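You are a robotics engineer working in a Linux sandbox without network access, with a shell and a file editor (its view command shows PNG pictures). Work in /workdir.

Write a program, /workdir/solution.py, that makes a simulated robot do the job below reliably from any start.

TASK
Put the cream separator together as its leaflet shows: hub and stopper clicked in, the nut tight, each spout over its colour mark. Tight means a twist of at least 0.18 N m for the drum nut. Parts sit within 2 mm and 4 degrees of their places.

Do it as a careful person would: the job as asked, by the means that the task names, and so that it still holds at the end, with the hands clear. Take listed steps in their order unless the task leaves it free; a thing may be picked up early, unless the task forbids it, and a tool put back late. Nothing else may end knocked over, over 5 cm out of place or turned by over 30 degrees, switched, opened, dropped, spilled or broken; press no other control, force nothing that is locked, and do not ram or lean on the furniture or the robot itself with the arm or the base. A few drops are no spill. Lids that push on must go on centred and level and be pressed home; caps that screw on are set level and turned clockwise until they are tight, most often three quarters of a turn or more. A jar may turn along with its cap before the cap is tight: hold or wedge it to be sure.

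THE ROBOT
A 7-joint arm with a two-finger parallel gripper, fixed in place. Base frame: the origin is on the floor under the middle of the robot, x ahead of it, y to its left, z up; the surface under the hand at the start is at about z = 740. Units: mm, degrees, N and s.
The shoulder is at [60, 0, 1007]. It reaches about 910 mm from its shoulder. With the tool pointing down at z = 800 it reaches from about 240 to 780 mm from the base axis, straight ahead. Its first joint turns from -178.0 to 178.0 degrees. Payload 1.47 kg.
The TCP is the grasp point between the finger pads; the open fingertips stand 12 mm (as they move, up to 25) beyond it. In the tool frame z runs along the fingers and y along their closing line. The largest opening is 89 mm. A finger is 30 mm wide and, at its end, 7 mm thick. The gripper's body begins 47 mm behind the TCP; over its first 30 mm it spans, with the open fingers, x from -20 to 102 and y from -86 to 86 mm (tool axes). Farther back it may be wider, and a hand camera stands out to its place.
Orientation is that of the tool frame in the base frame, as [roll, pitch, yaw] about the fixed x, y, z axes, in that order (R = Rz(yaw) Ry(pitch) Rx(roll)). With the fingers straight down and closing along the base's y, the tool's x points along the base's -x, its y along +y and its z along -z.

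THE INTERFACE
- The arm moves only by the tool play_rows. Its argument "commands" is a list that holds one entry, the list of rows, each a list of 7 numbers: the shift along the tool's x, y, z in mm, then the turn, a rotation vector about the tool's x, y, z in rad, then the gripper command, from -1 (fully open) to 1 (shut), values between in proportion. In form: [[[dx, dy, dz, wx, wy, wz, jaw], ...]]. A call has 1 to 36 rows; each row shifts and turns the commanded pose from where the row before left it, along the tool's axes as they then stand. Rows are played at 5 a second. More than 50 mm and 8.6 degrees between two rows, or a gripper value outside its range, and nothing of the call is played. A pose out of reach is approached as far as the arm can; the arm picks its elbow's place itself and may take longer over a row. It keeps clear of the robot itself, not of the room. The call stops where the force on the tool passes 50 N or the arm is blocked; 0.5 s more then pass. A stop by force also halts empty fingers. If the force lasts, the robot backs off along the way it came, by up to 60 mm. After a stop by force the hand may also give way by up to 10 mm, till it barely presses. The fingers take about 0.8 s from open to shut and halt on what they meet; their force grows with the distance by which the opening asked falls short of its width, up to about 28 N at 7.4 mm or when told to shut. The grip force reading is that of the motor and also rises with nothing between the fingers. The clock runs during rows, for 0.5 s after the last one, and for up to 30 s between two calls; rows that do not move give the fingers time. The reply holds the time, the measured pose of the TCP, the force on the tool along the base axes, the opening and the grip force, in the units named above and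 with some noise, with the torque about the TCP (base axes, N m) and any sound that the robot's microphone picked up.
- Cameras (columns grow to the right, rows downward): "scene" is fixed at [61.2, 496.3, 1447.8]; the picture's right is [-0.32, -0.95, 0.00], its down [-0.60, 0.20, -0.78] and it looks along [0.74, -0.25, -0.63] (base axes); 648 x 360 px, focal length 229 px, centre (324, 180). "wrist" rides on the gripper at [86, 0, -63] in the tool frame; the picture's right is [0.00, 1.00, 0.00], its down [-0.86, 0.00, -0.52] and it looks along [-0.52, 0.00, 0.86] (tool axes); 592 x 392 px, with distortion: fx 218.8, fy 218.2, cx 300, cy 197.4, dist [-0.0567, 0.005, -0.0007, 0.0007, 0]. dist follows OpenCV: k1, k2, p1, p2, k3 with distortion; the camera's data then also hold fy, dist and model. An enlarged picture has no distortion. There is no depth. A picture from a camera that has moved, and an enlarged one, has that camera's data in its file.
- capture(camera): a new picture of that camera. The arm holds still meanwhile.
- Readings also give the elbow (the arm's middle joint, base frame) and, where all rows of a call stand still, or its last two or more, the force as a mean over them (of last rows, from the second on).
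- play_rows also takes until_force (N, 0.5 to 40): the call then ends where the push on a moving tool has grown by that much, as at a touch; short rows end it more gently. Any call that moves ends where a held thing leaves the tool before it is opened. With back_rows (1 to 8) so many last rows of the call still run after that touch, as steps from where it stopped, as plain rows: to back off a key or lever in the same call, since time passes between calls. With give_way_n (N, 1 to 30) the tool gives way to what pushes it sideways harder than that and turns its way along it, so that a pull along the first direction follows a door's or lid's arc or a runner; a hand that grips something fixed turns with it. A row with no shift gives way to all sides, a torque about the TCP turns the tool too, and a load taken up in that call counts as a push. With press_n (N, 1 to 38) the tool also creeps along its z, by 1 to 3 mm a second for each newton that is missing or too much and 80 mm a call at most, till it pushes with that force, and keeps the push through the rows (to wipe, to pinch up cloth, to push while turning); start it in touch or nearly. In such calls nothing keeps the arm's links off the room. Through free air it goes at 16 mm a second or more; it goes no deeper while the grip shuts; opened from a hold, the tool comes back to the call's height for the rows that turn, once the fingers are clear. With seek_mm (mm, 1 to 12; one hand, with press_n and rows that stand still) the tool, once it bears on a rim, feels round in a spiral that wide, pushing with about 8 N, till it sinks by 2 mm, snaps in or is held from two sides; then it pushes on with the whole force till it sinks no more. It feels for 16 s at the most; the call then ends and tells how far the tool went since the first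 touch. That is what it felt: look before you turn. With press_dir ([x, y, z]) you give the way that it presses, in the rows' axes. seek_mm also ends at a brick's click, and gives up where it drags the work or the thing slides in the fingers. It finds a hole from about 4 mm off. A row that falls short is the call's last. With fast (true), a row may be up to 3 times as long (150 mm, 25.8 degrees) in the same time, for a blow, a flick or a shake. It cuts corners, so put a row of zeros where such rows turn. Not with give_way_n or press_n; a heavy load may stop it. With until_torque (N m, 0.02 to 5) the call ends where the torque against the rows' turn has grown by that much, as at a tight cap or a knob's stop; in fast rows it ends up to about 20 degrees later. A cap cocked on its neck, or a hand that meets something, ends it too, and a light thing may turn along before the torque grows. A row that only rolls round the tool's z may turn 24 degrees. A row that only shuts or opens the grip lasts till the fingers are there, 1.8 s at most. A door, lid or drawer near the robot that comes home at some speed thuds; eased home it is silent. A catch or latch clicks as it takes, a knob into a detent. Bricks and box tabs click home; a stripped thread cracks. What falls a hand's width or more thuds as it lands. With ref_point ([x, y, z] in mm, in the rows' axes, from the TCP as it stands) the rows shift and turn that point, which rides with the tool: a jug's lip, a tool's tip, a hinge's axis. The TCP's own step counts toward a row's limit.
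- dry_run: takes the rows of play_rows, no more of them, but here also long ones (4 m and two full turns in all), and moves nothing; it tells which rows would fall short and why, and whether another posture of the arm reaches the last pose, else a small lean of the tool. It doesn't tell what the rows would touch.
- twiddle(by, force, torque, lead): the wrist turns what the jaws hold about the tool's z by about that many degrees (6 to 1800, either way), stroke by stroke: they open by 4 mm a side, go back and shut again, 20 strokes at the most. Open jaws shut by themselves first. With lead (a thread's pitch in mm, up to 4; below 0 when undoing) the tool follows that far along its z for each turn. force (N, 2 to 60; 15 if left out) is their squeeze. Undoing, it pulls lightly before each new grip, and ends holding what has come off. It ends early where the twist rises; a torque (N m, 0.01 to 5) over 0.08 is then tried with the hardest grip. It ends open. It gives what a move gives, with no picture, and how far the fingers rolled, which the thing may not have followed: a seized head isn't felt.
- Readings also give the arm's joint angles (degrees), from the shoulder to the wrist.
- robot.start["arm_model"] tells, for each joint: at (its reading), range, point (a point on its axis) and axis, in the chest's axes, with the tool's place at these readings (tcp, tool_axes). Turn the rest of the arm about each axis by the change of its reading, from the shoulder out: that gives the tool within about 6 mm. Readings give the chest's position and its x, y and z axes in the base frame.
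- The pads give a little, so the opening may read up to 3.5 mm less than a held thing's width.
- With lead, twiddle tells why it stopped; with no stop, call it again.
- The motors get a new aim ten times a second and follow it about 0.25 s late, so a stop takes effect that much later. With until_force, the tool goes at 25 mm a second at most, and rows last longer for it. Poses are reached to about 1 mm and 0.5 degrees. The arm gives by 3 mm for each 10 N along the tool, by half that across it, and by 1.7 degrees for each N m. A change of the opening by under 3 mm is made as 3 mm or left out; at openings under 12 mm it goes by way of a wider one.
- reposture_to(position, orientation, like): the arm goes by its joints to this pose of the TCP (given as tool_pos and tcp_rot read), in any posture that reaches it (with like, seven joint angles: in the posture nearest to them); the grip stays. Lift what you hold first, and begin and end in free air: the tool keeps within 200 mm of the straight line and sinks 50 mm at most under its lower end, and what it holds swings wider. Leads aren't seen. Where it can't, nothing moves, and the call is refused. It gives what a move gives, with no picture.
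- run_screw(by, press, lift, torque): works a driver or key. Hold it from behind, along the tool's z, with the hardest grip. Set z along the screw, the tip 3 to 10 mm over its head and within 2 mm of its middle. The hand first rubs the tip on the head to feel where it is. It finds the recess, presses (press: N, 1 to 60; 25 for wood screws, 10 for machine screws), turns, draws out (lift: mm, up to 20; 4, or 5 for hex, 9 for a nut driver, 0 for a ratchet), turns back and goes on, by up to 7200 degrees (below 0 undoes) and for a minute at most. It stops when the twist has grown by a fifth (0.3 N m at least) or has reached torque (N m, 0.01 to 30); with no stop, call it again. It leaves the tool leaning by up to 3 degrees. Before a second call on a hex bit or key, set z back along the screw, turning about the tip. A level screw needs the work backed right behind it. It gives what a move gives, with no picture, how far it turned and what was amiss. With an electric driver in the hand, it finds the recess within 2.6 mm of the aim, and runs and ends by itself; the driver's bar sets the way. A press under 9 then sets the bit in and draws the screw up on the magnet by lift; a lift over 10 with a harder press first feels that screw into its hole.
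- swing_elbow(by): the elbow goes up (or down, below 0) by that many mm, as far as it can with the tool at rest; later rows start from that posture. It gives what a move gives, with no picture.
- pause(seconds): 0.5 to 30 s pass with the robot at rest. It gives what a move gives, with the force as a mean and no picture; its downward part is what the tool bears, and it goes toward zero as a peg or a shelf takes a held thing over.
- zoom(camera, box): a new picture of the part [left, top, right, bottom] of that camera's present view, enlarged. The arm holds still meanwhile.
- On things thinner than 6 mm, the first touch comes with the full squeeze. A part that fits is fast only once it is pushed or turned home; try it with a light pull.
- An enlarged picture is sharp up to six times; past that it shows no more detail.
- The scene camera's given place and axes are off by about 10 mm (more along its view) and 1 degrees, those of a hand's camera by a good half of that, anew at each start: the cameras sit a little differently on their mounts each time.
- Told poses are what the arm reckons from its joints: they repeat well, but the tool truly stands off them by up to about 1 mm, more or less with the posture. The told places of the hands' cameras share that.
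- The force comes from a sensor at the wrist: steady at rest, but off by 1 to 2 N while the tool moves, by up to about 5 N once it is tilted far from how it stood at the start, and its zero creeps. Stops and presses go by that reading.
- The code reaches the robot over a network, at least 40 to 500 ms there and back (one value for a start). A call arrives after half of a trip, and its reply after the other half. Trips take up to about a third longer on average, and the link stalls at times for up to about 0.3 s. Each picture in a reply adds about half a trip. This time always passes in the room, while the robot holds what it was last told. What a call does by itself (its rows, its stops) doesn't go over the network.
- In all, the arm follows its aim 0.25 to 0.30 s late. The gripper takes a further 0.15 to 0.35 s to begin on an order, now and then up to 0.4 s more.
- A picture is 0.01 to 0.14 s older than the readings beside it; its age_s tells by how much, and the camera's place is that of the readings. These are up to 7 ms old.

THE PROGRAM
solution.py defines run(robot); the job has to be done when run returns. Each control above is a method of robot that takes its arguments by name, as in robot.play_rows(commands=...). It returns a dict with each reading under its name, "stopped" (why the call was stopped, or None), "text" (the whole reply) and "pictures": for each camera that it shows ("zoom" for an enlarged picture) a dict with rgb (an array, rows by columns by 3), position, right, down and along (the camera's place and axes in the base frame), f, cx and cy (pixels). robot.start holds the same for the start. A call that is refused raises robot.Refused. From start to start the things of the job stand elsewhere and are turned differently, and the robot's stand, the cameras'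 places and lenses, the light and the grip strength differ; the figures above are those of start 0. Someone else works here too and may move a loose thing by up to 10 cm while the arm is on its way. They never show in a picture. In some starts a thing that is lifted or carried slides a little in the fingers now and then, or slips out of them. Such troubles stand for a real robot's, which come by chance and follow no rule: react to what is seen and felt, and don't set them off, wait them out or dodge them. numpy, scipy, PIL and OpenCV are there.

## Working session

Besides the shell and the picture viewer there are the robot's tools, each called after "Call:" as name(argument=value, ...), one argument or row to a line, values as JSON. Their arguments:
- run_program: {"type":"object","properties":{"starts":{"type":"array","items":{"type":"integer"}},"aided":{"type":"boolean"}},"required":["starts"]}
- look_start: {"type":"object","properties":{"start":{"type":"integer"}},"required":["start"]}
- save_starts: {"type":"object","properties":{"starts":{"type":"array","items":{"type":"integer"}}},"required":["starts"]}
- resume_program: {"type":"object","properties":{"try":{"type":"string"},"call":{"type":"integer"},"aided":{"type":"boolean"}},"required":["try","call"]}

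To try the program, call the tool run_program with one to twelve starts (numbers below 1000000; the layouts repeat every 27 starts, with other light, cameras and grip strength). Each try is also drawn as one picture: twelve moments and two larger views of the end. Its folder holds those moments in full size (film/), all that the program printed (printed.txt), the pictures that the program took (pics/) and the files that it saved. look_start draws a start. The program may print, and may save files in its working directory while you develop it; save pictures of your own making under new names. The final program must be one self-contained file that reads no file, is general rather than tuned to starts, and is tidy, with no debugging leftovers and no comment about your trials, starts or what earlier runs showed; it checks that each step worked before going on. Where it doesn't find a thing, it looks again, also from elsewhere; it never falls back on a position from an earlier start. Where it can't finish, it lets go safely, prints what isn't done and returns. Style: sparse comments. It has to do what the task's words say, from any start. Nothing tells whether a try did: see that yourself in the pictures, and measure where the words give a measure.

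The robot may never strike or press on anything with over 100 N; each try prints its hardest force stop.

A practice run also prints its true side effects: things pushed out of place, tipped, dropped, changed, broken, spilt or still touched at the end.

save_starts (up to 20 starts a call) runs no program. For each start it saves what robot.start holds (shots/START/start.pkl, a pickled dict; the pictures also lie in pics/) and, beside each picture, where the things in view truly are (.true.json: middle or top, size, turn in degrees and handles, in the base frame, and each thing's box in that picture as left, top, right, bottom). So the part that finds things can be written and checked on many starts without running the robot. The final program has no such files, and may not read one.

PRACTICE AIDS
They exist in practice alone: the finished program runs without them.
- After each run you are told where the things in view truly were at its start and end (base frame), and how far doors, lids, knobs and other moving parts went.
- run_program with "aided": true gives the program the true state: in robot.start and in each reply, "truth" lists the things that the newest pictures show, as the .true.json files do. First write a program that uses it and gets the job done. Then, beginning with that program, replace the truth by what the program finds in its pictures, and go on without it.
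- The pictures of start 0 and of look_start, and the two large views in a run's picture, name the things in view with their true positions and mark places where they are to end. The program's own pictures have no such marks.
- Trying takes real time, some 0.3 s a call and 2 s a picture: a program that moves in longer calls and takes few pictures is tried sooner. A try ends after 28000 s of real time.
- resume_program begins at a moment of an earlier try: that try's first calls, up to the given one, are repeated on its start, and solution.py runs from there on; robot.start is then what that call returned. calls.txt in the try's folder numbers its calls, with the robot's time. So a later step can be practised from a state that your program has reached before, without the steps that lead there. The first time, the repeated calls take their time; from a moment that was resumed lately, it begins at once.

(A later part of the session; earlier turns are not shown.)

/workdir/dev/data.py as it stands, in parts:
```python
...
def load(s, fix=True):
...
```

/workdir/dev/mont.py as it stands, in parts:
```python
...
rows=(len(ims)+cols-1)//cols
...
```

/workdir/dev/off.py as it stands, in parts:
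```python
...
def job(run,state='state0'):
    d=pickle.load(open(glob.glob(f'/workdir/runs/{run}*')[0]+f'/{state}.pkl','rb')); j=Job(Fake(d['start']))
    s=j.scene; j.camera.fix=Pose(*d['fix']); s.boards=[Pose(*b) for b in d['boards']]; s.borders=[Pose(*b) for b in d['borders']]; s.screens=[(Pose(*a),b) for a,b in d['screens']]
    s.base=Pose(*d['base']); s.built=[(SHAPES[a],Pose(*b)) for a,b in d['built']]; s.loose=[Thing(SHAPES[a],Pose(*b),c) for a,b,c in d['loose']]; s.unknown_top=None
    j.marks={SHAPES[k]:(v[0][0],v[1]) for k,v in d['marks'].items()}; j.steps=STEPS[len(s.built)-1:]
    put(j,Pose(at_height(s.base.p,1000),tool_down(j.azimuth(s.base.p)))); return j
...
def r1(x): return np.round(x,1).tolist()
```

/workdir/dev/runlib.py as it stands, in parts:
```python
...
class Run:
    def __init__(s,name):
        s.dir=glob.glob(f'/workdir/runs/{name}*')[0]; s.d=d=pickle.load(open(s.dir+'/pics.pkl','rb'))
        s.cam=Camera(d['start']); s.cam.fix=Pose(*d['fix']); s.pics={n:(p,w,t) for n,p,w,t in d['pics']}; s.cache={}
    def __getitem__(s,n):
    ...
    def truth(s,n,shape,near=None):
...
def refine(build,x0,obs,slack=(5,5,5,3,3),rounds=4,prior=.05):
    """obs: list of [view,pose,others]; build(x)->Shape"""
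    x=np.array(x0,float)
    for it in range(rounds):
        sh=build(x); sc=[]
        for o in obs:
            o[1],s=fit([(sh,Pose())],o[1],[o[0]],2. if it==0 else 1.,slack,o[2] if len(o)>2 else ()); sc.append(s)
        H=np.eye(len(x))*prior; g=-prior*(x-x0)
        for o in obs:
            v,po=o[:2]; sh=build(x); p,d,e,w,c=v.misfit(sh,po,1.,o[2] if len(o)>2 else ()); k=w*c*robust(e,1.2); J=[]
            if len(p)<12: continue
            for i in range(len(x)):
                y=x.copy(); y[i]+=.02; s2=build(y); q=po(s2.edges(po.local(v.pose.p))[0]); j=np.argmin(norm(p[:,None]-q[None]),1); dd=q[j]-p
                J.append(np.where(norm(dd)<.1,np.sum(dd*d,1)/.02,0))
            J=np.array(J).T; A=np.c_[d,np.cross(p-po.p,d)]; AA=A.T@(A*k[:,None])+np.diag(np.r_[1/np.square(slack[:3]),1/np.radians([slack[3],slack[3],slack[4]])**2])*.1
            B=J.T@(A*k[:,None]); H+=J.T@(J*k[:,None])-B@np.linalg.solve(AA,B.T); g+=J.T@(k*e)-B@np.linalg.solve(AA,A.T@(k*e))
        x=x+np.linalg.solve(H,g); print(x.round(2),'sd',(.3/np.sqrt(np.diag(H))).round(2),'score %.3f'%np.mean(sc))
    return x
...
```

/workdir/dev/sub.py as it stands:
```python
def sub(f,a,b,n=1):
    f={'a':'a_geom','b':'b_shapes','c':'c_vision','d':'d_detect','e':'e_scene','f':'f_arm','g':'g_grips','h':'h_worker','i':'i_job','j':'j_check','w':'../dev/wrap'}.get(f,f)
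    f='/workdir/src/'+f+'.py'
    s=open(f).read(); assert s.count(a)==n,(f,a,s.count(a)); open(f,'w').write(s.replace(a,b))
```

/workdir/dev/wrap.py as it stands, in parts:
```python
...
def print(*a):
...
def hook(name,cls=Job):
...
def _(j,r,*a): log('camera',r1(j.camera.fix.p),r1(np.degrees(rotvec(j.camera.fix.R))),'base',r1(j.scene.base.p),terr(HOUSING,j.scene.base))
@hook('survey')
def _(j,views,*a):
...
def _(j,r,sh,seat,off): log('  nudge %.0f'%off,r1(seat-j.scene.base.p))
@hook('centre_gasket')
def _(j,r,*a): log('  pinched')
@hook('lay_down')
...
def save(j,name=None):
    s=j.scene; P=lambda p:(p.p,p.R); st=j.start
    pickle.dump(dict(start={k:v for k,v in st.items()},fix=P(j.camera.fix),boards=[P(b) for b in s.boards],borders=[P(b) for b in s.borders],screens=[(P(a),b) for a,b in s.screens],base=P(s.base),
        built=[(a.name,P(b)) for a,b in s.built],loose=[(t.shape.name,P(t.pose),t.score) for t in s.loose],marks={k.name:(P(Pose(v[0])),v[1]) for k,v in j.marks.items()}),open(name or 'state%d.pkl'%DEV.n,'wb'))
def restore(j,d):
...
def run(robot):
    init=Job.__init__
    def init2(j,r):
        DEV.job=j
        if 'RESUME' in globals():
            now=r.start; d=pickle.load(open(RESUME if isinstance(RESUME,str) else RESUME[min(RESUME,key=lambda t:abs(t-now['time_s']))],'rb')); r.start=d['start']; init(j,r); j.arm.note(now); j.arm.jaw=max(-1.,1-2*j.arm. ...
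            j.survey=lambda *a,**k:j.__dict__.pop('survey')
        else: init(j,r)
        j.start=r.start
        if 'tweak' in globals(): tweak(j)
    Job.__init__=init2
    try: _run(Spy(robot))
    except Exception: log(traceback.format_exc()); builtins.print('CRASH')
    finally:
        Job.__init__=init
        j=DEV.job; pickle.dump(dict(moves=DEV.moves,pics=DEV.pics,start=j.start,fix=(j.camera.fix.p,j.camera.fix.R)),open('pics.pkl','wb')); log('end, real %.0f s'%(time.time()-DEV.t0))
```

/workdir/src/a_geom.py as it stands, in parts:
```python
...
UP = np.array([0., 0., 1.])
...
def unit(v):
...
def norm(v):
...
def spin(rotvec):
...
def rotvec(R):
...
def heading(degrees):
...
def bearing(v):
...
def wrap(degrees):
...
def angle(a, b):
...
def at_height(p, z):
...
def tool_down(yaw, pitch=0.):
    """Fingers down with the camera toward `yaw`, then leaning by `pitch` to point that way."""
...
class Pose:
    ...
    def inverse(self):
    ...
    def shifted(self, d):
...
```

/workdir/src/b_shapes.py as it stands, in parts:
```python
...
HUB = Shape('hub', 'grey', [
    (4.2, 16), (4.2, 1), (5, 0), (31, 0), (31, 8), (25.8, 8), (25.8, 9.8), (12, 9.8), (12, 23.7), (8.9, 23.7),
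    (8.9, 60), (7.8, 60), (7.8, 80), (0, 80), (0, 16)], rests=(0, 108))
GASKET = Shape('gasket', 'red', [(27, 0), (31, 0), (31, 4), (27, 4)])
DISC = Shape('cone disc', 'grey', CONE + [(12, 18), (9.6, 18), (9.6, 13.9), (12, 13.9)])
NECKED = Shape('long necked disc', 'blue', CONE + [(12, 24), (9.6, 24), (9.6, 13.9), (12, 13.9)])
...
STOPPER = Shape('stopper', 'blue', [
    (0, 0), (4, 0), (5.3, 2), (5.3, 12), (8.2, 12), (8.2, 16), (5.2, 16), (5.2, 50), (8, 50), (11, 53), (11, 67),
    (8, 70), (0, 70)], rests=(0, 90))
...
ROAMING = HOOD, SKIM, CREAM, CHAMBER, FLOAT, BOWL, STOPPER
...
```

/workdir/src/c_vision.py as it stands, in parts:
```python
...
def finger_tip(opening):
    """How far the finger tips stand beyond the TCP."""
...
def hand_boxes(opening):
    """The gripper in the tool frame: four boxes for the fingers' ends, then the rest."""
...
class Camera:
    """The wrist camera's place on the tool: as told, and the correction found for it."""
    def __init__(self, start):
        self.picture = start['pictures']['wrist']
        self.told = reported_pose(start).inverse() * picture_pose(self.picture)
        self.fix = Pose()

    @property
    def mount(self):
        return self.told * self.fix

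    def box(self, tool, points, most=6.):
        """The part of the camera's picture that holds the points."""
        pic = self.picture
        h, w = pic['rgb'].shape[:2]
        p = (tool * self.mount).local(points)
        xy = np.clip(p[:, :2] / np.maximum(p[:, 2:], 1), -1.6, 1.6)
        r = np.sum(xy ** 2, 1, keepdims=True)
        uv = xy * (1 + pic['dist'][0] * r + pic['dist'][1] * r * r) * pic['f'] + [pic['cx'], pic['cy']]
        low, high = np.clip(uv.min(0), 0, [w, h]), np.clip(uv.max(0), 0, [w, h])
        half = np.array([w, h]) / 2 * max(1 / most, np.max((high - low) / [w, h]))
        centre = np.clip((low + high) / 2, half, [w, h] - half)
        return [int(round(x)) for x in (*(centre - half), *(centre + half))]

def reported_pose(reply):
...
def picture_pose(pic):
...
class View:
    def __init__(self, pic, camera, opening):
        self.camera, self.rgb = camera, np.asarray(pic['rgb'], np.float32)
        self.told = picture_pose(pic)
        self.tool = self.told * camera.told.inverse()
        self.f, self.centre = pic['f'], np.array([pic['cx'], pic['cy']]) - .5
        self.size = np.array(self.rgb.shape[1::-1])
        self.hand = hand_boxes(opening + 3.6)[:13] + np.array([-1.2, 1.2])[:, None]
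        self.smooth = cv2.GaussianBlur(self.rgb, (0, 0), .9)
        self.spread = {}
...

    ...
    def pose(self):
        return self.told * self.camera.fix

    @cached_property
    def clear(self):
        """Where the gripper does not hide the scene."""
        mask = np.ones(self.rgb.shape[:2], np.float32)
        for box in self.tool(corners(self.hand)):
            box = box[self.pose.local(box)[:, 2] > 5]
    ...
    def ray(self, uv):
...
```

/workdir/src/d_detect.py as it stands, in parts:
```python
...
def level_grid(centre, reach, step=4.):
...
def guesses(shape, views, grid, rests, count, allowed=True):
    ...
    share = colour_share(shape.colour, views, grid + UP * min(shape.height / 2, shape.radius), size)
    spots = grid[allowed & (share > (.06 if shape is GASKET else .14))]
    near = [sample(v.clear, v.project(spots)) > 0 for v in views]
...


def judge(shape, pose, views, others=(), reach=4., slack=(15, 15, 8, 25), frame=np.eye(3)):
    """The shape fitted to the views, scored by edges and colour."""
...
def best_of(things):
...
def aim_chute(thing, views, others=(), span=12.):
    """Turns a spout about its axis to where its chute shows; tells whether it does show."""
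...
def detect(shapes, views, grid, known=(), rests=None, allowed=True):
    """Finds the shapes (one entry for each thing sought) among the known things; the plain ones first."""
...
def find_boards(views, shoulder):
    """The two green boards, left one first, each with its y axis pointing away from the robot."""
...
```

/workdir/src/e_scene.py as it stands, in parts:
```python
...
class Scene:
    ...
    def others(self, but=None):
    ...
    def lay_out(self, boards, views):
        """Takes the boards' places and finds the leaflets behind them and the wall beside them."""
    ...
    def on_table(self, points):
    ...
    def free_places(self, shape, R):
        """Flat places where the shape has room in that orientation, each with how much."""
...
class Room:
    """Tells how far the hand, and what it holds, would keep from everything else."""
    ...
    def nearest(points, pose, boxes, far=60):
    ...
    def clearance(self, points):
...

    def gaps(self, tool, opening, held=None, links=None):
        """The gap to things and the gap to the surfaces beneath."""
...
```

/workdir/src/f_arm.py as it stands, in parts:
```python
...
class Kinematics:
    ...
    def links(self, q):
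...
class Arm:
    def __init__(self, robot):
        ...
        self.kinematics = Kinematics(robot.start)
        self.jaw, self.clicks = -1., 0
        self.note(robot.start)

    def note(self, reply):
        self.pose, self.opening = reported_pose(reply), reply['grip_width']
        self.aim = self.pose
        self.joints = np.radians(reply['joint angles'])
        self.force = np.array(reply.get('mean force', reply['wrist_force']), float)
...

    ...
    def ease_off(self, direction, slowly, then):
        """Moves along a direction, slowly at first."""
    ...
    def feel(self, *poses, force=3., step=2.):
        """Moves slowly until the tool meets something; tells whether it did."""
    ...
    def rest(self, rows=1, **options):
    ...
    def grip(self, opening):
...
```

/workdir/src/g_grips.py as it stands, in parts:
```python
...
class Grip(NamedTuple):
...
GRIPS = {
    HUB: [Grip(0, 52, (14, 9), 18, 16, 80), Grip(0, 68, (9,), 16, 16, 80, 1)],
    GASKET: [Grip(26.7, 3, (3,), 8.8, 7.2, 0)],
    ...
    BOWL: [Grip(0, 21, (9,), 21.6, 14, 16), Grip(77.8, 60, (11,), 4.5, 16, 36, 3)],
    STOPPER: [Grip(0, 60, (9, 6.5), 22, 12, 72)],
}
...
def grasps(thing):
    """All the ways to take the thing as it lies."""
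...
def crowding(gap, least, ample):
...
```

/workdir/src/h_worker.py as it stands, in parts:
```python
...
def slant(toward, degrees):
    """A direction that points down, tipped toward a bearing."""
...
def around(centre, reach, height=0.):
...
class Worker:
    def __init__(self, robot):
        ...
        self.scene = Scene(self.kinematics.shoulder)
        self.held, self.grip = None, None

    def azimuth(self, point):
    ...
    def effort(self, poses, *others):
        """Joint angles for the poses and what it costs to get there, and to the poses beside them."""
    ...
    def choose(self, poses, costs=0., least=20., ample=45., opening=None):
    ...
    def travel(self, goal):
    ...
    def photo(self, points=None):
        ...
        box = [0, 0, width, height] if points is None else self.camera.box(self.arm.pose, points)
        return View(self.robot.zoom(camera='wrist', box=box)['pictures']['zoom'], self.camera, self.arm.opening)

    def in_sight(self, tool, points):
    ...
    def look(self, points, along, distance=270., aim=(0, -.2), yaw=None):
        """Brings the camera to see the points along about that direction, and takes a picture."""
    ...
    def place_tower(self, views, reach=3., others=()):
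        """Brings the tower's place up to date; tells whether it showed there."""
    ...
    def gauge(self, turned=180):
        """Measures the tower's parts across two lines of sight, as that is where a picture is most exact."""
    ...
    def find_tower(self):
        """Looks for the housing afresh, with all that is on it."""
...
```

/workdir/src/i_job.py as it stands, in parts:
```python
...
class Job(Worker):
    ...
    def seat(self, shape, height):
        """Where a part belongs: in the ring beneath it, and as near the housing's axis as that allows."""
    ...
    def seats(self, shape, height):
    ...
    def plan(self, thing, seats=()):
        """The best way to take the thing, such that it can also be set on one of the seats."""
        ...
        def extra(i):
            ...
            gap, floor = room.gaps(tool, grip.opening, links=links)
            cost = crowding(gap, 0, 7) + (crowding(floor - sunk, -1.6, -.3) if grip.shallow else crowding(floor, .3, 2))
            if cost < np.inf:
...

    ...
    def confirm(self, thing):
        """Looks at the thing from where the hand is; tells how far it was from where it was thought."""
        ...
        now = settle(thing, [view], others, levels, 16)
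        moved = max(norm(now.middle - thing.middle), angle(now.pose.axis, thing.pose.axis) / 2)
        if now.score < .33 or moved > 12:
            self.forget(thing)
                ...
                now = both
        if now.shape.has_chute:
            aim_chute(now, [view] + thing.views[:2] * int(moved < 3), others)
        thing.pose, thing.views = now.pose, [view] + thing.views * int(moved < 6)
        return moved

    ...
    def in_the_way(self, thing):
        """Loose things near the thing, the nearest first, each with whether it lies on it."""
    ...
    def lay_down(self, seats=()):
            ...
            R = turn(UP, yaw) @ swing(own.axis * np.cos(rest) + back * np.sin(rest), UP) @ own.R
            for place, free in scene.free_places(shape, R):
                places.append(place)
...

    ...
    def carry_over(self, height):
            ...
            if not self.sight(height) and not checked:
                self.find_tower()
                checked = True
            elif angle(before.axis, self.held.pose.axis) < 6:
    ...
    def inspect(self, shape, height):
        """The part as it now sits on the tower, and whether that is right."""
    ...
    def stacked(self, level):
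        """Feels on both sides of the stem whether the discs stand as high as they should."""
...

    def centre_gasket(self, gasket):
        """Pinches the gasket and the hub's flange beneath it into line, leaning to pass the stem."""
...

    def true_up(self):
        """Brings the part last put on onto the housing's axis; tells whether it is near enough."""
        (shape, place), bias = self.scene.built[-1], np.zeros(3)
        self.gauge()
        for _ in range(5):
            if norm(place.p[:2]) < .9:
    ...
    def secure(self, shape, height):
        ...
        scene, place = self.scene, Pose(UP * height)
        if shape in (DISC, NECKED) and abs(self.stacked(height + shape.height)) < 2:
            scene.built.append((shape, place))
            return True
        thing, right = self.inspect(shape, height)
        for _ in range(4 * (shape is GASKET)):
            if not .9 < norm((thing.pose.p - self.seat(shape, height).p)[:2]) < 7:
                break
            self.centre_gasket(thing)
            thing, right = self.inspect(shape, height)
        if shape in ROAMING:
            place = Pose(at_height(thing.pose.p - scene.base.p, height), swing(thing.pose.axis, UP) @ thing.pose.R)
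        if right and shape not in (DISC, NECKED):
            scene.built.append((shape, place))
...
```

```bash
cd /workdir; cat > /tmp/e.py <<'E'
from sub import sub
sub('c','''        self.fix = Pose()

    @property
    def mount(self):
        return self.told * self.fix
''','''        self.fix = Pose()

    @property
    def mount(self):
        return self.told * self.fix

    def register(self, shots):
        """From pairs of a tool reading and a picture's pose: the told mount, and the fixed offset between the two."""
        def solve(errors):
            A = np.vstack([np.c_[tool.R, np.eye(3)] for tool, _ in shots] + [.1 * np.eye(6)])
            return np.linalg.lstsq(A, np.r_[np.ravel(errors), np.zeros(6)], rcond=None)[0].reshape(2, 3)

        own, common = solve([rotvec(eye.R @ (tool.R @ self.told.R).T) for tool, eye in shots])
        self.told.R = spin(own) @ self.told.R
        own, shift = solve([(eye * self.told.inverse()).p - tool.p for tool, eye in shots])
        self.told.p += own
        return Pose(shift, spin(common))
''')
sub('c','''        self.tool = self.told * camera.told.inverse()
''','')
sub('c','''        return self.told * self.camera.fix

''','''        return self.told * self.camera.fix

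    @property
    def tool(self):
        return self.told * self.camera.told.inverse()

''')
sub('f','''        self.jaw, self.clicks = -1., 0
''','''        self.jaw, self.clicks, self.offset = -1., 0, Pose()
''')
sub('f','''        self.pose, self.opening = reported_pose(reply), reply['grip_width']
        self.aim = self.pose
''','''        pose, self.opening = reported_pose(reply), reply['grip_width']
        self.aim = self.pose = Pose(pose.p + self.offset.p, self.offset.R @ pose.R)
''')
sub('h','''        self.held, self.grip = None, None
''','''        self.held, self.grip, self.shots = None, None, []
''')
sub('h','''        return View(self.robot.zoom(camera='wrist', box=box)['pictures']['zoom'], self.camera, self.arm.opening)
''','''        view = View(self.robot.zoom(camera='wrist', box=box)['pictures']['zoom'], self.camera, self.arm.opening)
        self.shots.append((self.arm.pose, view.told))
        return view
''')
sub('h','''.pose.p)
        scene.lay_out(find_boards(''','''.pose.p)
        self.arm.offset = self.camera.register(self.shots)
        self.arm.rest()
        scene.lay_out(find_boards(''')
sub('i','''                self.find_tower()
                checked = True''','''                self.gauge()
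                checked = True''')
sub('i','''            for place, free in scene.free_places(shape, R):''','''            for place, free in scene.free_places(shape, R) if (R @ own.R.T)[2, 2] < -.3 else ():''')
sub('d',"(.06 if shape is GASKET else .14)","(.06 if shape in (GASKET, STOPPER) else .14)")
sub('w',"dict(start={k:v for k,v in st.items()},","dict(told=P(j.camera.told),offset=P(j.arm.offset),start={k:v for k,v in st.items()},")
sub('w',"    s=j.scene; j.camera.fix=Pose(*d['fix']);","    if 'told' in d: j.camera.told=Pose(*d['told']); j.arm.offset=Pose(*d['offset'])\n    s=j.scene; j.camera.fix=Pose(*d['fix']);")
sub('w',"restore(j,d); j.get_bearings","restore(j,d); j.arm.note(now); j.get_bearings")
sub('w',"start=j.start,fix=","start=j.start,told=(j.camera.told.p,j.camera.told.R),fix=")
sub('w',"@hook('survey')","@hook('get_bearings')\ndef _(j,r): log('register',r1(j.camera.told.p),r1(j.arm.offset.p),np.degrees(rotvec(j.arm.offset.R)).round(2))\n@hook('survey')")
E
./py /tmp/e.py; sed -i "s/s.cam.fix=Pose(\*d\['fix'\]);/s.cam.fix=Pose(*d['fix']); s.cam.told=Pose(*d['told']) if 'told' in d else s.cam.told;/" dev/runlib.py; sed -i "s/^    s=j.scene; j.camera.fix=/    if 'told' in d: j.camera.told=Pose(*d['told'])\n    s=j.scene; j.camera.fix=/" dev/off.py
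cat > /tmp/a.py <<'E'
from off import *
# patch old states with registration
for name in ('044_start2','044_start4','044_start0','044_start18','044_start5','044_start11'):
    r=Run(name); M={}
    for m in r.d['moves']: M[m[0]]=Pose(m[6],m[7])
    ns=[n for n in sorted(r.pics) if n-1 in M]
    for lim in (40,2000):
        cam=Camera(r.d['start']); o=cam.register([(M[n-1],picture_pose(r.pics[n][0])) for n in ns if n<lim])
        print(name,lim,cam.told.p.round(2),np.degrees(rotvec(cam.told.R)).round(2),o.p.round(2),np.degrees(rotvec(o.R)).round(2))
    for f in glob.glob(r.dir+'/state*.pkl')+[r.dir+'/pics.pkl']:
        d=pickle.load(open(f,'rb')); d['told']=(cam.told.p,cam.told.R); d['offset']=(o.p,o.R); pickle.dump(d,open(f,'wb'))
E
./py /tmp/a.py; dev/lg 044_start11 75 90 | grep -E "plan|hub" | cut -c1-170; dev/lg 044_start18 117 135 | grep -E "plan|hub|confirm" | cut -c1-170
```

```text
044_start2 40 [ 86.27   0.09 -63.56] [-24.39 -24.44  87.68] [-0.53  0.9  -0.65] [0.02 0.06 0.06]
044_start2 2000 [ 8.617e+01 -2.000e-02 -6.307e+01] [-24.4  -24.41  87.6 ] [-0.57  0.82 -0.11] [ 0.01  0.06 -0.01]
044_start4 40 [ 86.26   0.12 -62.86] [-24.4  -24.39  87.52] [ 0.21 -0.53  0.04] [0.11 0.09 0.01]
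044_start4 2000 [ 8.619e+01  8.000e-02 -6.320e+01] [-24.41 -24.39  87.57] [ 0.25 -0.53 -0.16] [0.1  0.07 0.06]
044_start0 40 [ 86.25   0.21 -62.74] [-24.39 -24.43  87.63] [ 0.59 -0.46  0.23] [ 0.05 -0.03  0.09]
044_start0 2000 [ 86.18   0.1  -63.1 ] [-24.39 -24.4   87.59] [ 0.67 -0.44 -0.12] [ 0.06 -0.02  0.06]
044_start18 40 [ 8.634e+01  6.000e-02 -6.330e+01] [-24.4  -24.42  87.6 ] [-0.33  0.74 -0.39] [-0.01 -0.01  0.04]
044_start18 2000 [ 8.621e+01  2.000e-02 -6.313e+01] [-24.4  -24.4   87.58] [-0.33  0.61 -0.14] [-0.   -0.02  0.01]
044_start5 40 [ 86.16   0.22 -62.84] [-24.39 -24.41  87.63] [ 0.99 -0.    0.08] [-0.07 -0.04  0.09]
044_start5 2000 [ 8.620e+01  1.000e-02 -6.306e+01] [-24.4  -24.41  87.57] [ 1.01 -0.05 -0.17] [-0.08 -0.03  0.03]
044_start11 40 [ 86.2    0.2  -62.76] [-24.39 -24.44  87.63] [ 0.81 -0.69  0.18] [ 0.06 -0.09  0.07]
044_start11 2000 [ 86.22   0.   -63.11] [-24.4  -24.41  87.57] [ 0.79 -0.65 -0.17] [ 0.05 -0.09 -0.02]
[75] hub [639.6,200.6,761.6] 0.40 err [2.6,-2.4,-3.4] tilt 104.6/100
[75] plan hub None
[75] plan hub None
[75] !! Trying again: there is no way to take the hub.
[79] search ['hub'] [('hub',[638.1,202.7,764.0],'0.62','err [1.1,-0.3,-1.0] tilt 100.3/100')]
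[79] plan hub cost 4.9 w 18 lean 96 tool tilt 4 [630.5,213.4,778.9]
[83] confirm hub moved 0.7 0.58 err [0.8,-0.4,-1.1] tilt 100.2/100
[117] hub [683.8,173.9,758.9] 0.60 err [-0.2,0.9,-0.1] tilt 107.5/108
[117] plan hub None
[117] plan hub None
[117] !! Trying again: there is no way to take the hub.
[121] search ['hub','stopper'] [('hub',[684.0,174.4,759.4],'0.56','err [-0.0,1.4,0.4] tilt 108.1/108')]
[121] plan hub None
[121] plan hub None
[121] !! Trying again: there is no way to take the hub.
[125] search ['hub','stopper'] [('hub',[683.7,174.3,759.7],'0.58','err [-0.3,1.3,0.7] tilt 107.8/108')]
[125] plan hub cost 9.6 w 18 lean 90 tool tilt 21 [673.2,163.1,775.1]
[129] confirm hub moved 1.0 0.55 err [-0.3,1.2,0.1] tilt 107.5/108
```

```bash
cd /workdir; cat > /tmp/e.py <<'E'
from sub import sub
sub('c',"+ [.1 * np.eye(6)])","+ [np.diag([.1] * 5 + [1.5])])")
E
./py /tmp/e.py; cat > dev/why.py <<'E'
from off import *
def why(j,thing,top=6):
    ways,room,cloud=grasps(thing),Room(j.scene,thing),thing.cloud
    print(thing.shape.name,r1(thing.middle),'tilt %.0f az %.0f'%(thing.pose.tilt,wrap(bearing(thing.pose.axis)-j.azimuth(thing.middle))),'clear %.1f'%room.clearance(cloud),'near',[(o.shape.name,on) for o,on in j.in_the_way(thing)])
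    sunk=room.clearance(cloud)*(room.clearance(cloud)<2.5)
    tools=[thing.pose*w.tool for w in ways]; q,costs=j.effort(tools,[t.shifted(UP*50) for t in tools],[t.shifted(-55*t.axis) for t in tools]); rows=[]
    for i,w in enumerate(ways):
        if not np.isfinite(costs[i]): continue
        g=w.grip; t=tools[i].shifted(tools[i].axis*(finger_tip(g.width)-finger_tip(g.opening))); L=j.kinematics.links(q[i])
        gap,floor=room.gaps(t,g.opening,links=L); own=Room.nearest(cloud,t,hand_boxes(g.opening)); back=min(min(room.gaps(t.shifted(-d*t.axis),g.opening)) for d in (25,55))
        f=floor-sunk+1.6 if g.shallow else floor-.3
        rows.append((min(gap,f,own-1,back),'gap %.1f (no arm %.1f) floor %.1f own %.1f back %.1f lean %.0f tilt %.0f w %g h %g'%(gap,room.gaps(t,g.opening)[0],floor,own,back,angle(w.tool.axis,-UP),angle(t.axis,-UP),g.width,g.height)))
    rows.sort(key=lambda r:-r[0]); print(len(ways),'ways',len(rows),'reachable',sum(r[0]>0 for r in rows),'free')
    for r in rows[:top]: print('  ',r[1])
E
cat > /tmp/a.py <<'E'
from why import *
for run in ('044_start18','044_start11'):
    j=job(run); why(j,[t for t in j.scene.loose if t.shape is HUB][0],5)
E
./py /tmp/a.py; python3 dev/mont.py /tmp/m.png 2 @0.8 runs/044_start18/o129_see_hub.jpg runs/044_start11/o083_see_hub.jpg runs/044_start11/o165_miss_gasket.jpg runs/044_start11/o139_see_cone_disc.jpg
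```

```text
Traceback (most recent call last):
  File "/tmp/a.py", line 3, in <module>
    j=job(run); why(j,[t for t in j.scene.loose if t.shape is HUB][0],5)
                      ~~~~~~~~~~~~~~~~~~~~~~~~~~~~~~~~~~~~~~~~~~~~^^^
IndexError: list index out of range
[ WARN:0@0.018] global loadsave.cpp:275 findDecoder imread_('runs/044_start11/o139_see_cone_disc.jpg'): can't open/read file: check file path/integrity
Traceback (most recent call last):
  File "/workdir/dev/mont.py", line 6, in <module>
    ims=[cv2.resize(i,None,fx=sc,fy=sc,interpolation=cv2.INTER_AREA if sc<1 else cv2.INTER_CUBIC) for i in ims]
         ~~~~~~~~~~^^^^^^^^^^^^^^^^^^^^^^^^^^^^^^^^^^^^^^^^^^^^^^^^^^^^^^^^^^^^^^^^^^^^^^^^^^^^^^
cv2.error: OpenCV(4.12.0) /io/opencv/modules/imgproc/src/resize.cpp:4208: error: (-215:Assertion failed) !ssize.empty() in function 'resize'
```

View /tmp/m.png

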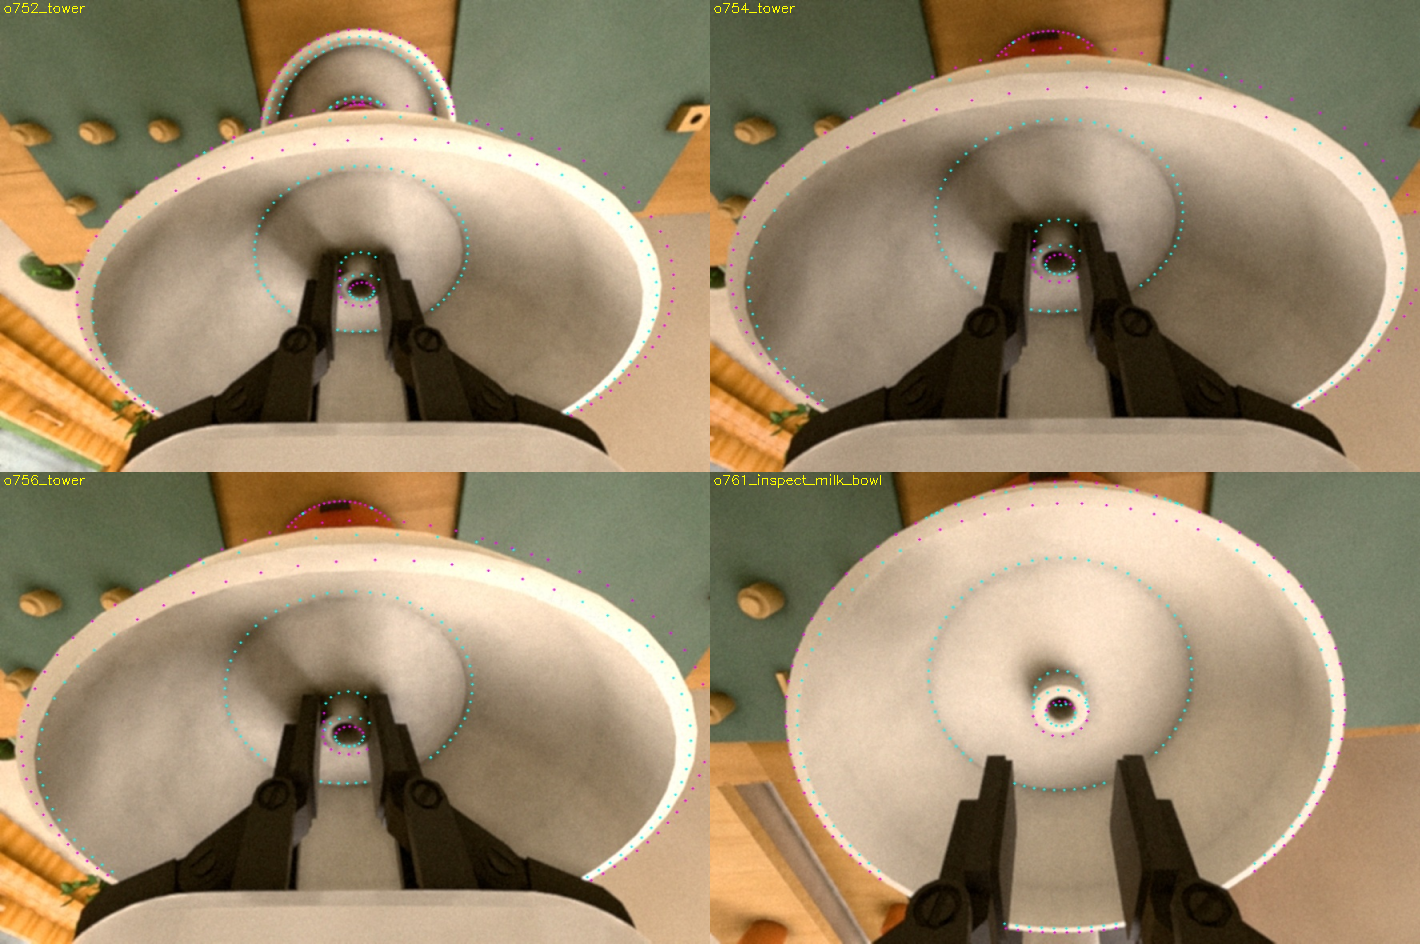

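```bash
cd /workdir; cat > /tmp/e.py <<'E'
from sub import sub
sub('w',"    save(j,'state0.pkl')","    if len(j.steps)==16: save(j,'state0.pkl')")
E
./py /tmp/e.py; ls runs/044_start18/state* runs/044_start11/state* | head -4; ls runs/044_start11/*.jpg | tr '\n' ' ' | sed 's/runs.044_start11.//g'; cat > /tmp/a.py <<'E'
from why import *
for run,n,mid in (('044_start18',129,(684,174,759)),('044_start11',83,(638,203,764))):
    st=sorted(glob.glob(f'/workdir/runs/{run}/state1??.pkl'))[0].split('/')[-1][:-4]; j=job(run,st); j.scene.built=j.scene.built[:1]; r=Run(run)
    t=detect([HUB],[r[n]],level_grid(at_height(mid,746),30))[0]; j.scene.loose.append(t); why(j,t,4)
E
./py /tmp/a.py; python3 dev/mont.py /tmp/m.png 2 @0.8 runs/044_start18/o129_see_hub.jpg runs/044_start11/o083_see_hub.jpg runs/044_start11/o165_miss_gasket.jpg $(ls runs/044_start11/*see_cone_disc.jpg | head -1)
```

```text
runs/044_start11/state0.pkl
runs/044_start11/state132.pkl
runs/044_start18/state0.pkl
runs/044_start18/state177.pkl
o075_tower.jpg o083_see_hub.jpg o091_tower.jpg o093_tower.jpg o095_tower.jpg o097_tower.jpg o102_inspect_hub.jpg o102_tower.jpg o140_see_cone_disc.jpg o145_miss_gasket.jpg o157_see_cone_disc.jpg o165_miss_gasket.jpg o199_see_cone_disc.jpg o201_see_cone_disc.jpg hub [683.8, 174.2, 758.8] tilt 108 az -164 clear -0.9 near []
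744 ways 482 reachable 0 free
   gap 17.9 (no arm 17.9) floor -0.3 own 8.2 back 21.5 lean 114 tilt 13 w 18 h 52
   gap 57.0 (no arm 57.0) floor -0.3 own 8.2 back 21.5 lean 114 tilt 13 w 18 h 52
   gap 4.2 (no arm 23.1) floor -0.3 own 8.2 back 12.7 lean 60 tilt 49 w 18 h 52
   gap 19.5 (no arm 43.1) floor -0.3 own 7.8 back 18.5 lean 66 tilt 43 w 18 h 52
hub [643.9, 193.8, 769.0] tilt 113 az 108 clear -3.7 near []
702 ways 483 reachable 91 free
   gap 52.6 (no arm 52.6) floor 5.3 own 8.1 back 30.3 lean 114 tilt 1 w 18 h 52
   gap 52.6 (no arm 52.6) floor 5.3 own 8.1 back 30.3 lean 114 tilt 1 w 18 h 52
   gap 55.3 (no arm 55.3) floor 5.3 own 8.1 back 30.1 lean 120 tilt 7 w 18 h 52
   gap 55.3 (no arm 55.3) floor 5.3 own 8.1 back 30.1 lean 120 tilt 7 w 18 h 52
```

View /tmp/m.png

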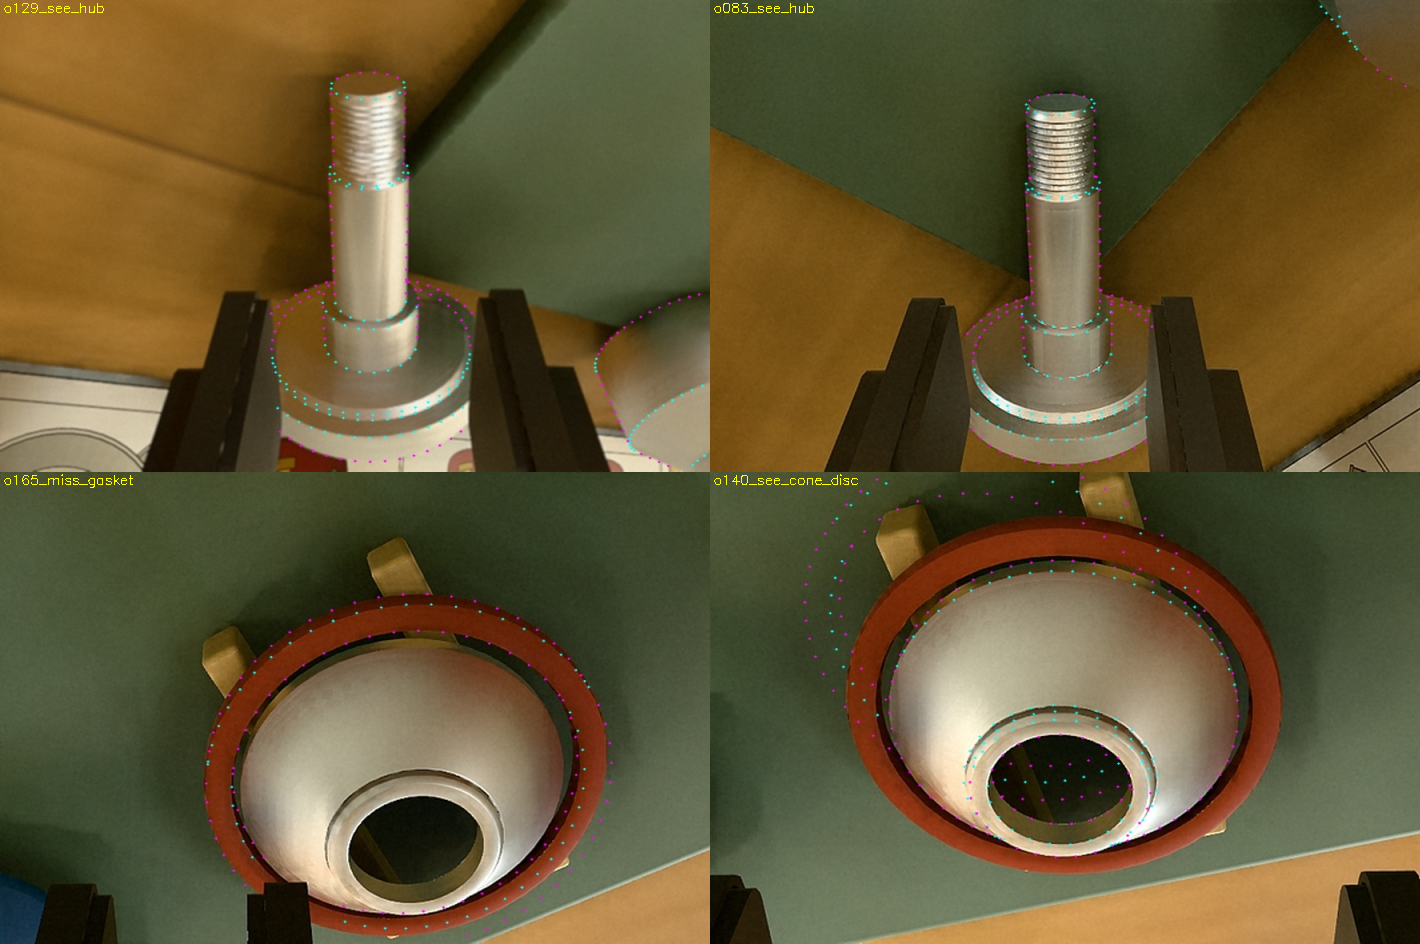

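```bash
cd /workdir; cat > /tmp/a.py <<'E'
from off import *
import time
for run,ns in (('044_start5',(138,141,143)),('044_start0',(145,148,150,158,161,163,171)),('044_start4',(145,150,158,163,171)),('044_start2',(155,179)),('044_start18',(197,206))):
    r=Run(run); st=sorted(glob.glob(f'/workdir/runs/{run}/state1??.pkl'))[0].split('/')[-1][:-4]; j=job(run,st); sc=j.scene; sc.loose=[]
    for n in ns:
        if n not in r.pics: continue
        v=r[n]; seat=j.seat(GASKET,92); j.place_tower([v],others=[(GASKET,seat)]); seat=j.seat(GASKET,92); t0=time.time()
        starts=[seat]+[seat.shifted(d*heading(a)+UP*.9) for d in (2,4,6.5,9) for a in range(0,360,30)]
        fits=[judge(GASKET,s,[v],sc.others(),1.5,(1.,1.,.3,.8)) for s in starts]; fits.sort(key=lambda t:-t.score); b=fits[0]
        alt=next(t for t in fits if norm(t.pose.p-b.pose.p)>2)
        T=r.truth(n,GASKET); H=r.truth(n,HUB)
        print(run[4:],n,'%.2f'%b.score,r1(b.pose.p-seat.p),'tilt %.1f'%b.pose.tilt,'| true',r1(T.middle-H.middle)[:2] if T and H else None,T and T.score,'| alt %.2f'%alt.score,r1(alt.pose.p-seat.p),'%.1fs'%(time.time()-t0))
E
./py /tmp/a.py
```

```text
start5 138 0.68 [-1.2, 1.7, 0.8] tilt 0.3 | true [-2.0, 4.0] 2 | alt 0.44 [1.0, -2.0, 0.9] 0.6s
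start5 141 0.67 [-2.2, 3.9, 0.9] tilt 0.2 | true [-2.0, 4.0] 2 | alt 0.49 [0.0, -0.0, -0.0] 0.6s
start5 143 0.78 [-1.6, 3.0, 0.8] tilt 0.2 | true [-2.0, 4.0] 2 | alt 0.40 [2.0, -0.1, 0.9] 0.6s
start0 145 0.68 [-1.1, -3.0, 1.0] tilt 0.3 | true [-2.0, -3.0] 2 | alt 0.64 [-0.0, -0.7, -0.1] 0.6s
start0 148 0.76 [-0.7, -3.1, 0.9] tilt 0.0 | true [-1.0, -3.0] 2 | alt 0.37 [-0.2, 2.4, 0.9] 0.6s
start0 150 0.62 [-0.8, -3.2, 0.9] tilt 0.3 | true [-1.0, -3.0] 2 | alt 0.49 [-0.1, 0.2, -0.0] 0.6s
start0 158 0.78 [-0.8, -3.1, 0.9] tilt 0.1 | true [-1.0, -3.0] 2 | alt 0.47 [-0.3, -1.0, -0.0] 0.6s
start0 161 0.75 [-0.6, -3.0, 0.8] tilt 0.0 | true [-1.0, -3.0] 2 | alt 0.37 [1.8, 1.2, 0.9] 0.6s
start0 163 0.64 [-0.5, -4.0, 0.9] tilt 0.1 | true [-1.0, -3.0] 2 | alt 0.48 [-0.3, 0.4, -0.0] 0.6s
start0 171 0.84 [0.5, -0.8, -0.1] tilt 0.1 | true [0.0, -1.0] 0 | alt 0.34 [-4.0, -2.4, 0.9] 0.6s
start4 145 0.66 [-0.3, -1.9, 0.8] tilt 0.3 | true [-1.0, -4.0] 3 | alt 0.41 [1.1, 2.1, 0.9] 0.6s
start4 150 0.62 [-0.6, -4.5, 0.9] tilt 0.1 | true [-1.0, -4.0] 3 | alt 0.51 [-0.1, 0.1, -0.0] 0.6s
start4 158 0.82 [-0.8, -3.7, 0.9] tilt 0.0 | true [-1.0, -4.0] 3 | alt 0.45 [-0.7, -1.6, 0.9] 0.6s
start4 163 0.61 [-0.6, -4.5, 0.9] tilt 0.1 | true [-1.0, -4.0] 3 | alt 0.48 [-0.1, 0.0, -0.0] 0.6s
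start4 171 0.78 [-0.1, -0.9, 0.0] tilt 0.1 | true [0.0, -1.0] 0 | alt 0.37 [1.2, 2.8, 0.9] 0.6s
start2 155 0.71 [0.2, 0.3, -0.0] tilt 0.1 | true [0.0, 1.0] 0 | alt 0.47 [0.0, -1.5, 0.9] 0.6s
start2 179 0.72 [-0.2, 0.8, -0.0] tilt 0.1 | true [0.0, 1.0] 0 | alt 0.36 [2.0, -3.6, 0.9] 0.5s
start18 197 0.79 [-0.0, -0.7, -0.1] tilt 0.1 | true [0.0, -1.0] 0 | alt 0.47 [1.1, 0.9, 0.9] 0.6s
start18 206 0.82 [-0.2, -0.2, 0.0] tilt 0.0 | true [0.0, -1.0] 0 | alt 0.34 [-3.8, 2.2, 0.9] 0.5s
```

```bash
cd /workdir; cat > /tmp/e.py <<'E'
from sub import sub
s=open('/workdir/src/i_job.py').read()
a=s.index('    def centre_gasket(self, gasket):'); b=s.index('    def true_up(self):')
s=s[:a]+'''    def centre_gasket(self, height):
        """Works the gasket toward the middle of the hub's flange; tells whether it lies flat around the step there."""
        scene = self.scene
        for near in (1.1, 1.1, 1.1, 1.3, 1.5, 1.5):
            seat = self.seat(GASKET, height)
            view = self.look(around(seat.p, 62), slant(self.azimuth(seat.p) + 180, 18), 190.)
            if not self.place_tower([view], others=[(GASKET, seat)]):
                self.gauge()
                continue
            seat = self.seat(GASKET, height)
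            riding = [seat.shifted(d * heading(a) + .9 * UP) for d in (2, 4, 6.5, 9, 12) for a in range(0, 360, 20)]
            gasket = best_of([judge(GASKET, pose, [view], scene.others(), 1.5, (1, 1, .3, .8)) for pose in [seat] + riding])
            off = (gasket.pose.p - seat.p) * [1, 1, 0]
            if gasket.score < .4 or norm(off) < near:
                return gasket.score >= .4
            self.pinch_gasket(seat.p + 2 * UP, off)
        return False

    def pinch_gasket(self, point, off):
        """Pinches the gasket and the flange beneath it into line, leaning to pass the stem."""
        arm, opening = self.arm, min(2 * GASKET.radius + 6 + max(2 * norm(off), 6), 86)
        ways = list(product((0, -15, 15, -30, 30), (-90, 90), (36, 42)))
        poses = [Pose(point, tool_down(bearing(off) + beside + side, lean)) * Pose(UP * (5 - finger_tip(opening)))
                 for beside, side, lean in ways]
        pose = self.choose(poses, np.array([(beside / 12) ** 2 for beside, _, _ in ways]), 0., 4., opening)
        arm.grip(opening)
        self.travel(pose.shifted(UP * 35))
        if not arm.feel(pose, step=3.):
            arm.grip(2 * GASKET.radius + .5)
            arm.grip(opening)
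        arm.ease_off(UP, 20, 45)

'''+s[b:]
open('/workdir/src/i_job.py','w').write(s)
sub('i','''        thing, right = self.inspect(shape, height)
        for _ in range(4 * (shape is GASKET)):
            if not .9 < norm((thing.pose.p - self.seat(shape, height).p)[:2]) < 7:
                break
            self.centre_gasket(thing)
            thing, right = self.inspect(shape, height)
        if shape in ROAMING:''','''        thing, right = self.inspect(shape, height)
        if shape in ROAMING:''')
sub('i','''        if shape in (DISC, NECKED) and abs(self.stacked(height + shape.height)) < 2:
''','''        if (self.centre_gasket(height) if shape is GASKET else
                shape in (DISC, NECKED) and abs(self.stacked(height + shape.height)) < 2):
''')
sub('i',"        if right and shape not in (DISC, NECKED):","        if right and shape not in (GASKET, DISC, NECKED):")
sub('i','''        moved = max(norm(now.middle - thing.middle), angle(now.pose.axis, thing.pose.axis) / 2)
        if now.score < .33 or moved > 12:''','''        moved = max(norm(now.middle - thing.middle), min(angle(now.pose.axis, thing.pose.axis) / 2, 6 / now.score))
        if now.score < .33 or moved > 12:''')
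sub('i','''        if now.shape.has_chute:
            aim_chute(now, [view] + thing.views[:2] * int(moved < 3), others)
''','''        now.pose = Room(self.scene, thing).grounded(now, unit(view.pose.p - now.middle))
        if now.shape.has_chute:
            aim_chute(now, [view] + thing.views[:2] * int(moved < 3), others)
''')
sub('i',"6 / now.score","6 / (now.score + .01)")
sub('e','''    def gaps(self, tool''','''    def grounded(self, thing, ray):
        """The thing's pose, moved along the line of sight so that it neither sinks into a surface nor hovers."""
        cloud = thing.cloud
        height = self.clearance(cloud) + .5
        if height > 0 and len(self.points) and cKDTree(self.points).query(cloud)[0].min() < 5 + height:
            return thing.pose
        return thing.pose.shifted(-ray * (height - np.clip(height, -.5, .5)) * (abs(height) < 5) / max(ray[2], .5))

    def gaps(self, tool''')
sub('i',"(crowding(floor - sunk, -1.6, -.3) if grip.shallow else crowding(floor, .3, 2))","crowding(floor - sunk, *((-1.6, -.3) if grip.shallow else (-.5, 3)))")
sub('g',"HUB: [Grip(0, 52, (14, 9), 18, 16, 80), Grip(0, 68, (9,), 16, 16, 80, 1)],","HUB: [Grip(0, 52, (14, 9, 6), 18, 16, 80), Grip(0, 68, (9,), 16, 16, 80, 1), Grip(0, 42, (9, 6), 18, 16, 80, 4)],")
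sub('g',"STOPPER: [Grip(0, 60, (9, 6.5), 22, 12, 72)],","STOPPER: [Grip(0, 60, (9, 6.5, 4.5), 22, 12, 72)],")
sub('w',"@hook('centre_gasket')\ndef _(j,r,*a): log('  pinched')","@hook('pinch_gasket')\ndef _(j,r,p,off): log('  pinched',r1(off))\n@hook('centre_gasket')\ndef _(j,r,*a): log('  centred',r)")
E
./py /tmp/e.py; cat > /tmp/a.py <<'E'
from why import *
import time
r=Run('044_start18'); j=job('044_start18','state682'); sc=j.scene
vs=[r[n] for n in sorted(r.pics) if 724<n<=729]; print(len(vs)); grid=level_grid(np.array([596,-396,746.]),200); t0=time.time()
f=detect([STOPPER],vs,grid,sc.others(),None,sc.on_table(grid)); print([(r1(t.middle),t.score) for t in f],time.time()-t0)
th=f[0]; sc.loose=[th]
for n in (722,724,774,826):
    j.photo=lambda *a:r[n]; m=j.confirm(th); print(n,'%.1f'%m,r1(th.middle),'%.1f'%th.pose.tilt,'%.1f'%Room(sc,th).clearance(th.cloud),j.plan(th)[1])
print(j.plan(th,j.seats(STOPPER,198.5))[1])
E
./py /tmp/a.py
```

```text
2
[([597.0, -396.4, 750.9], np.float32(0.6961511))] 1.038123607635498
722 3.5 [597.0, -396.5, 750.2] 85.0 0.0 4.794352838092203
724 2.6 [597.1, -396.8, 749.8] 84.9 -0.4 4.79108355971655
774 3.1 [596.9, -396.6, 749.2] 87.4 -1.0 5.613945888420181
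826 2.6 [596.8, -396.5, 749.0] 86.9 -1.0 5.554849954991911
inf
```

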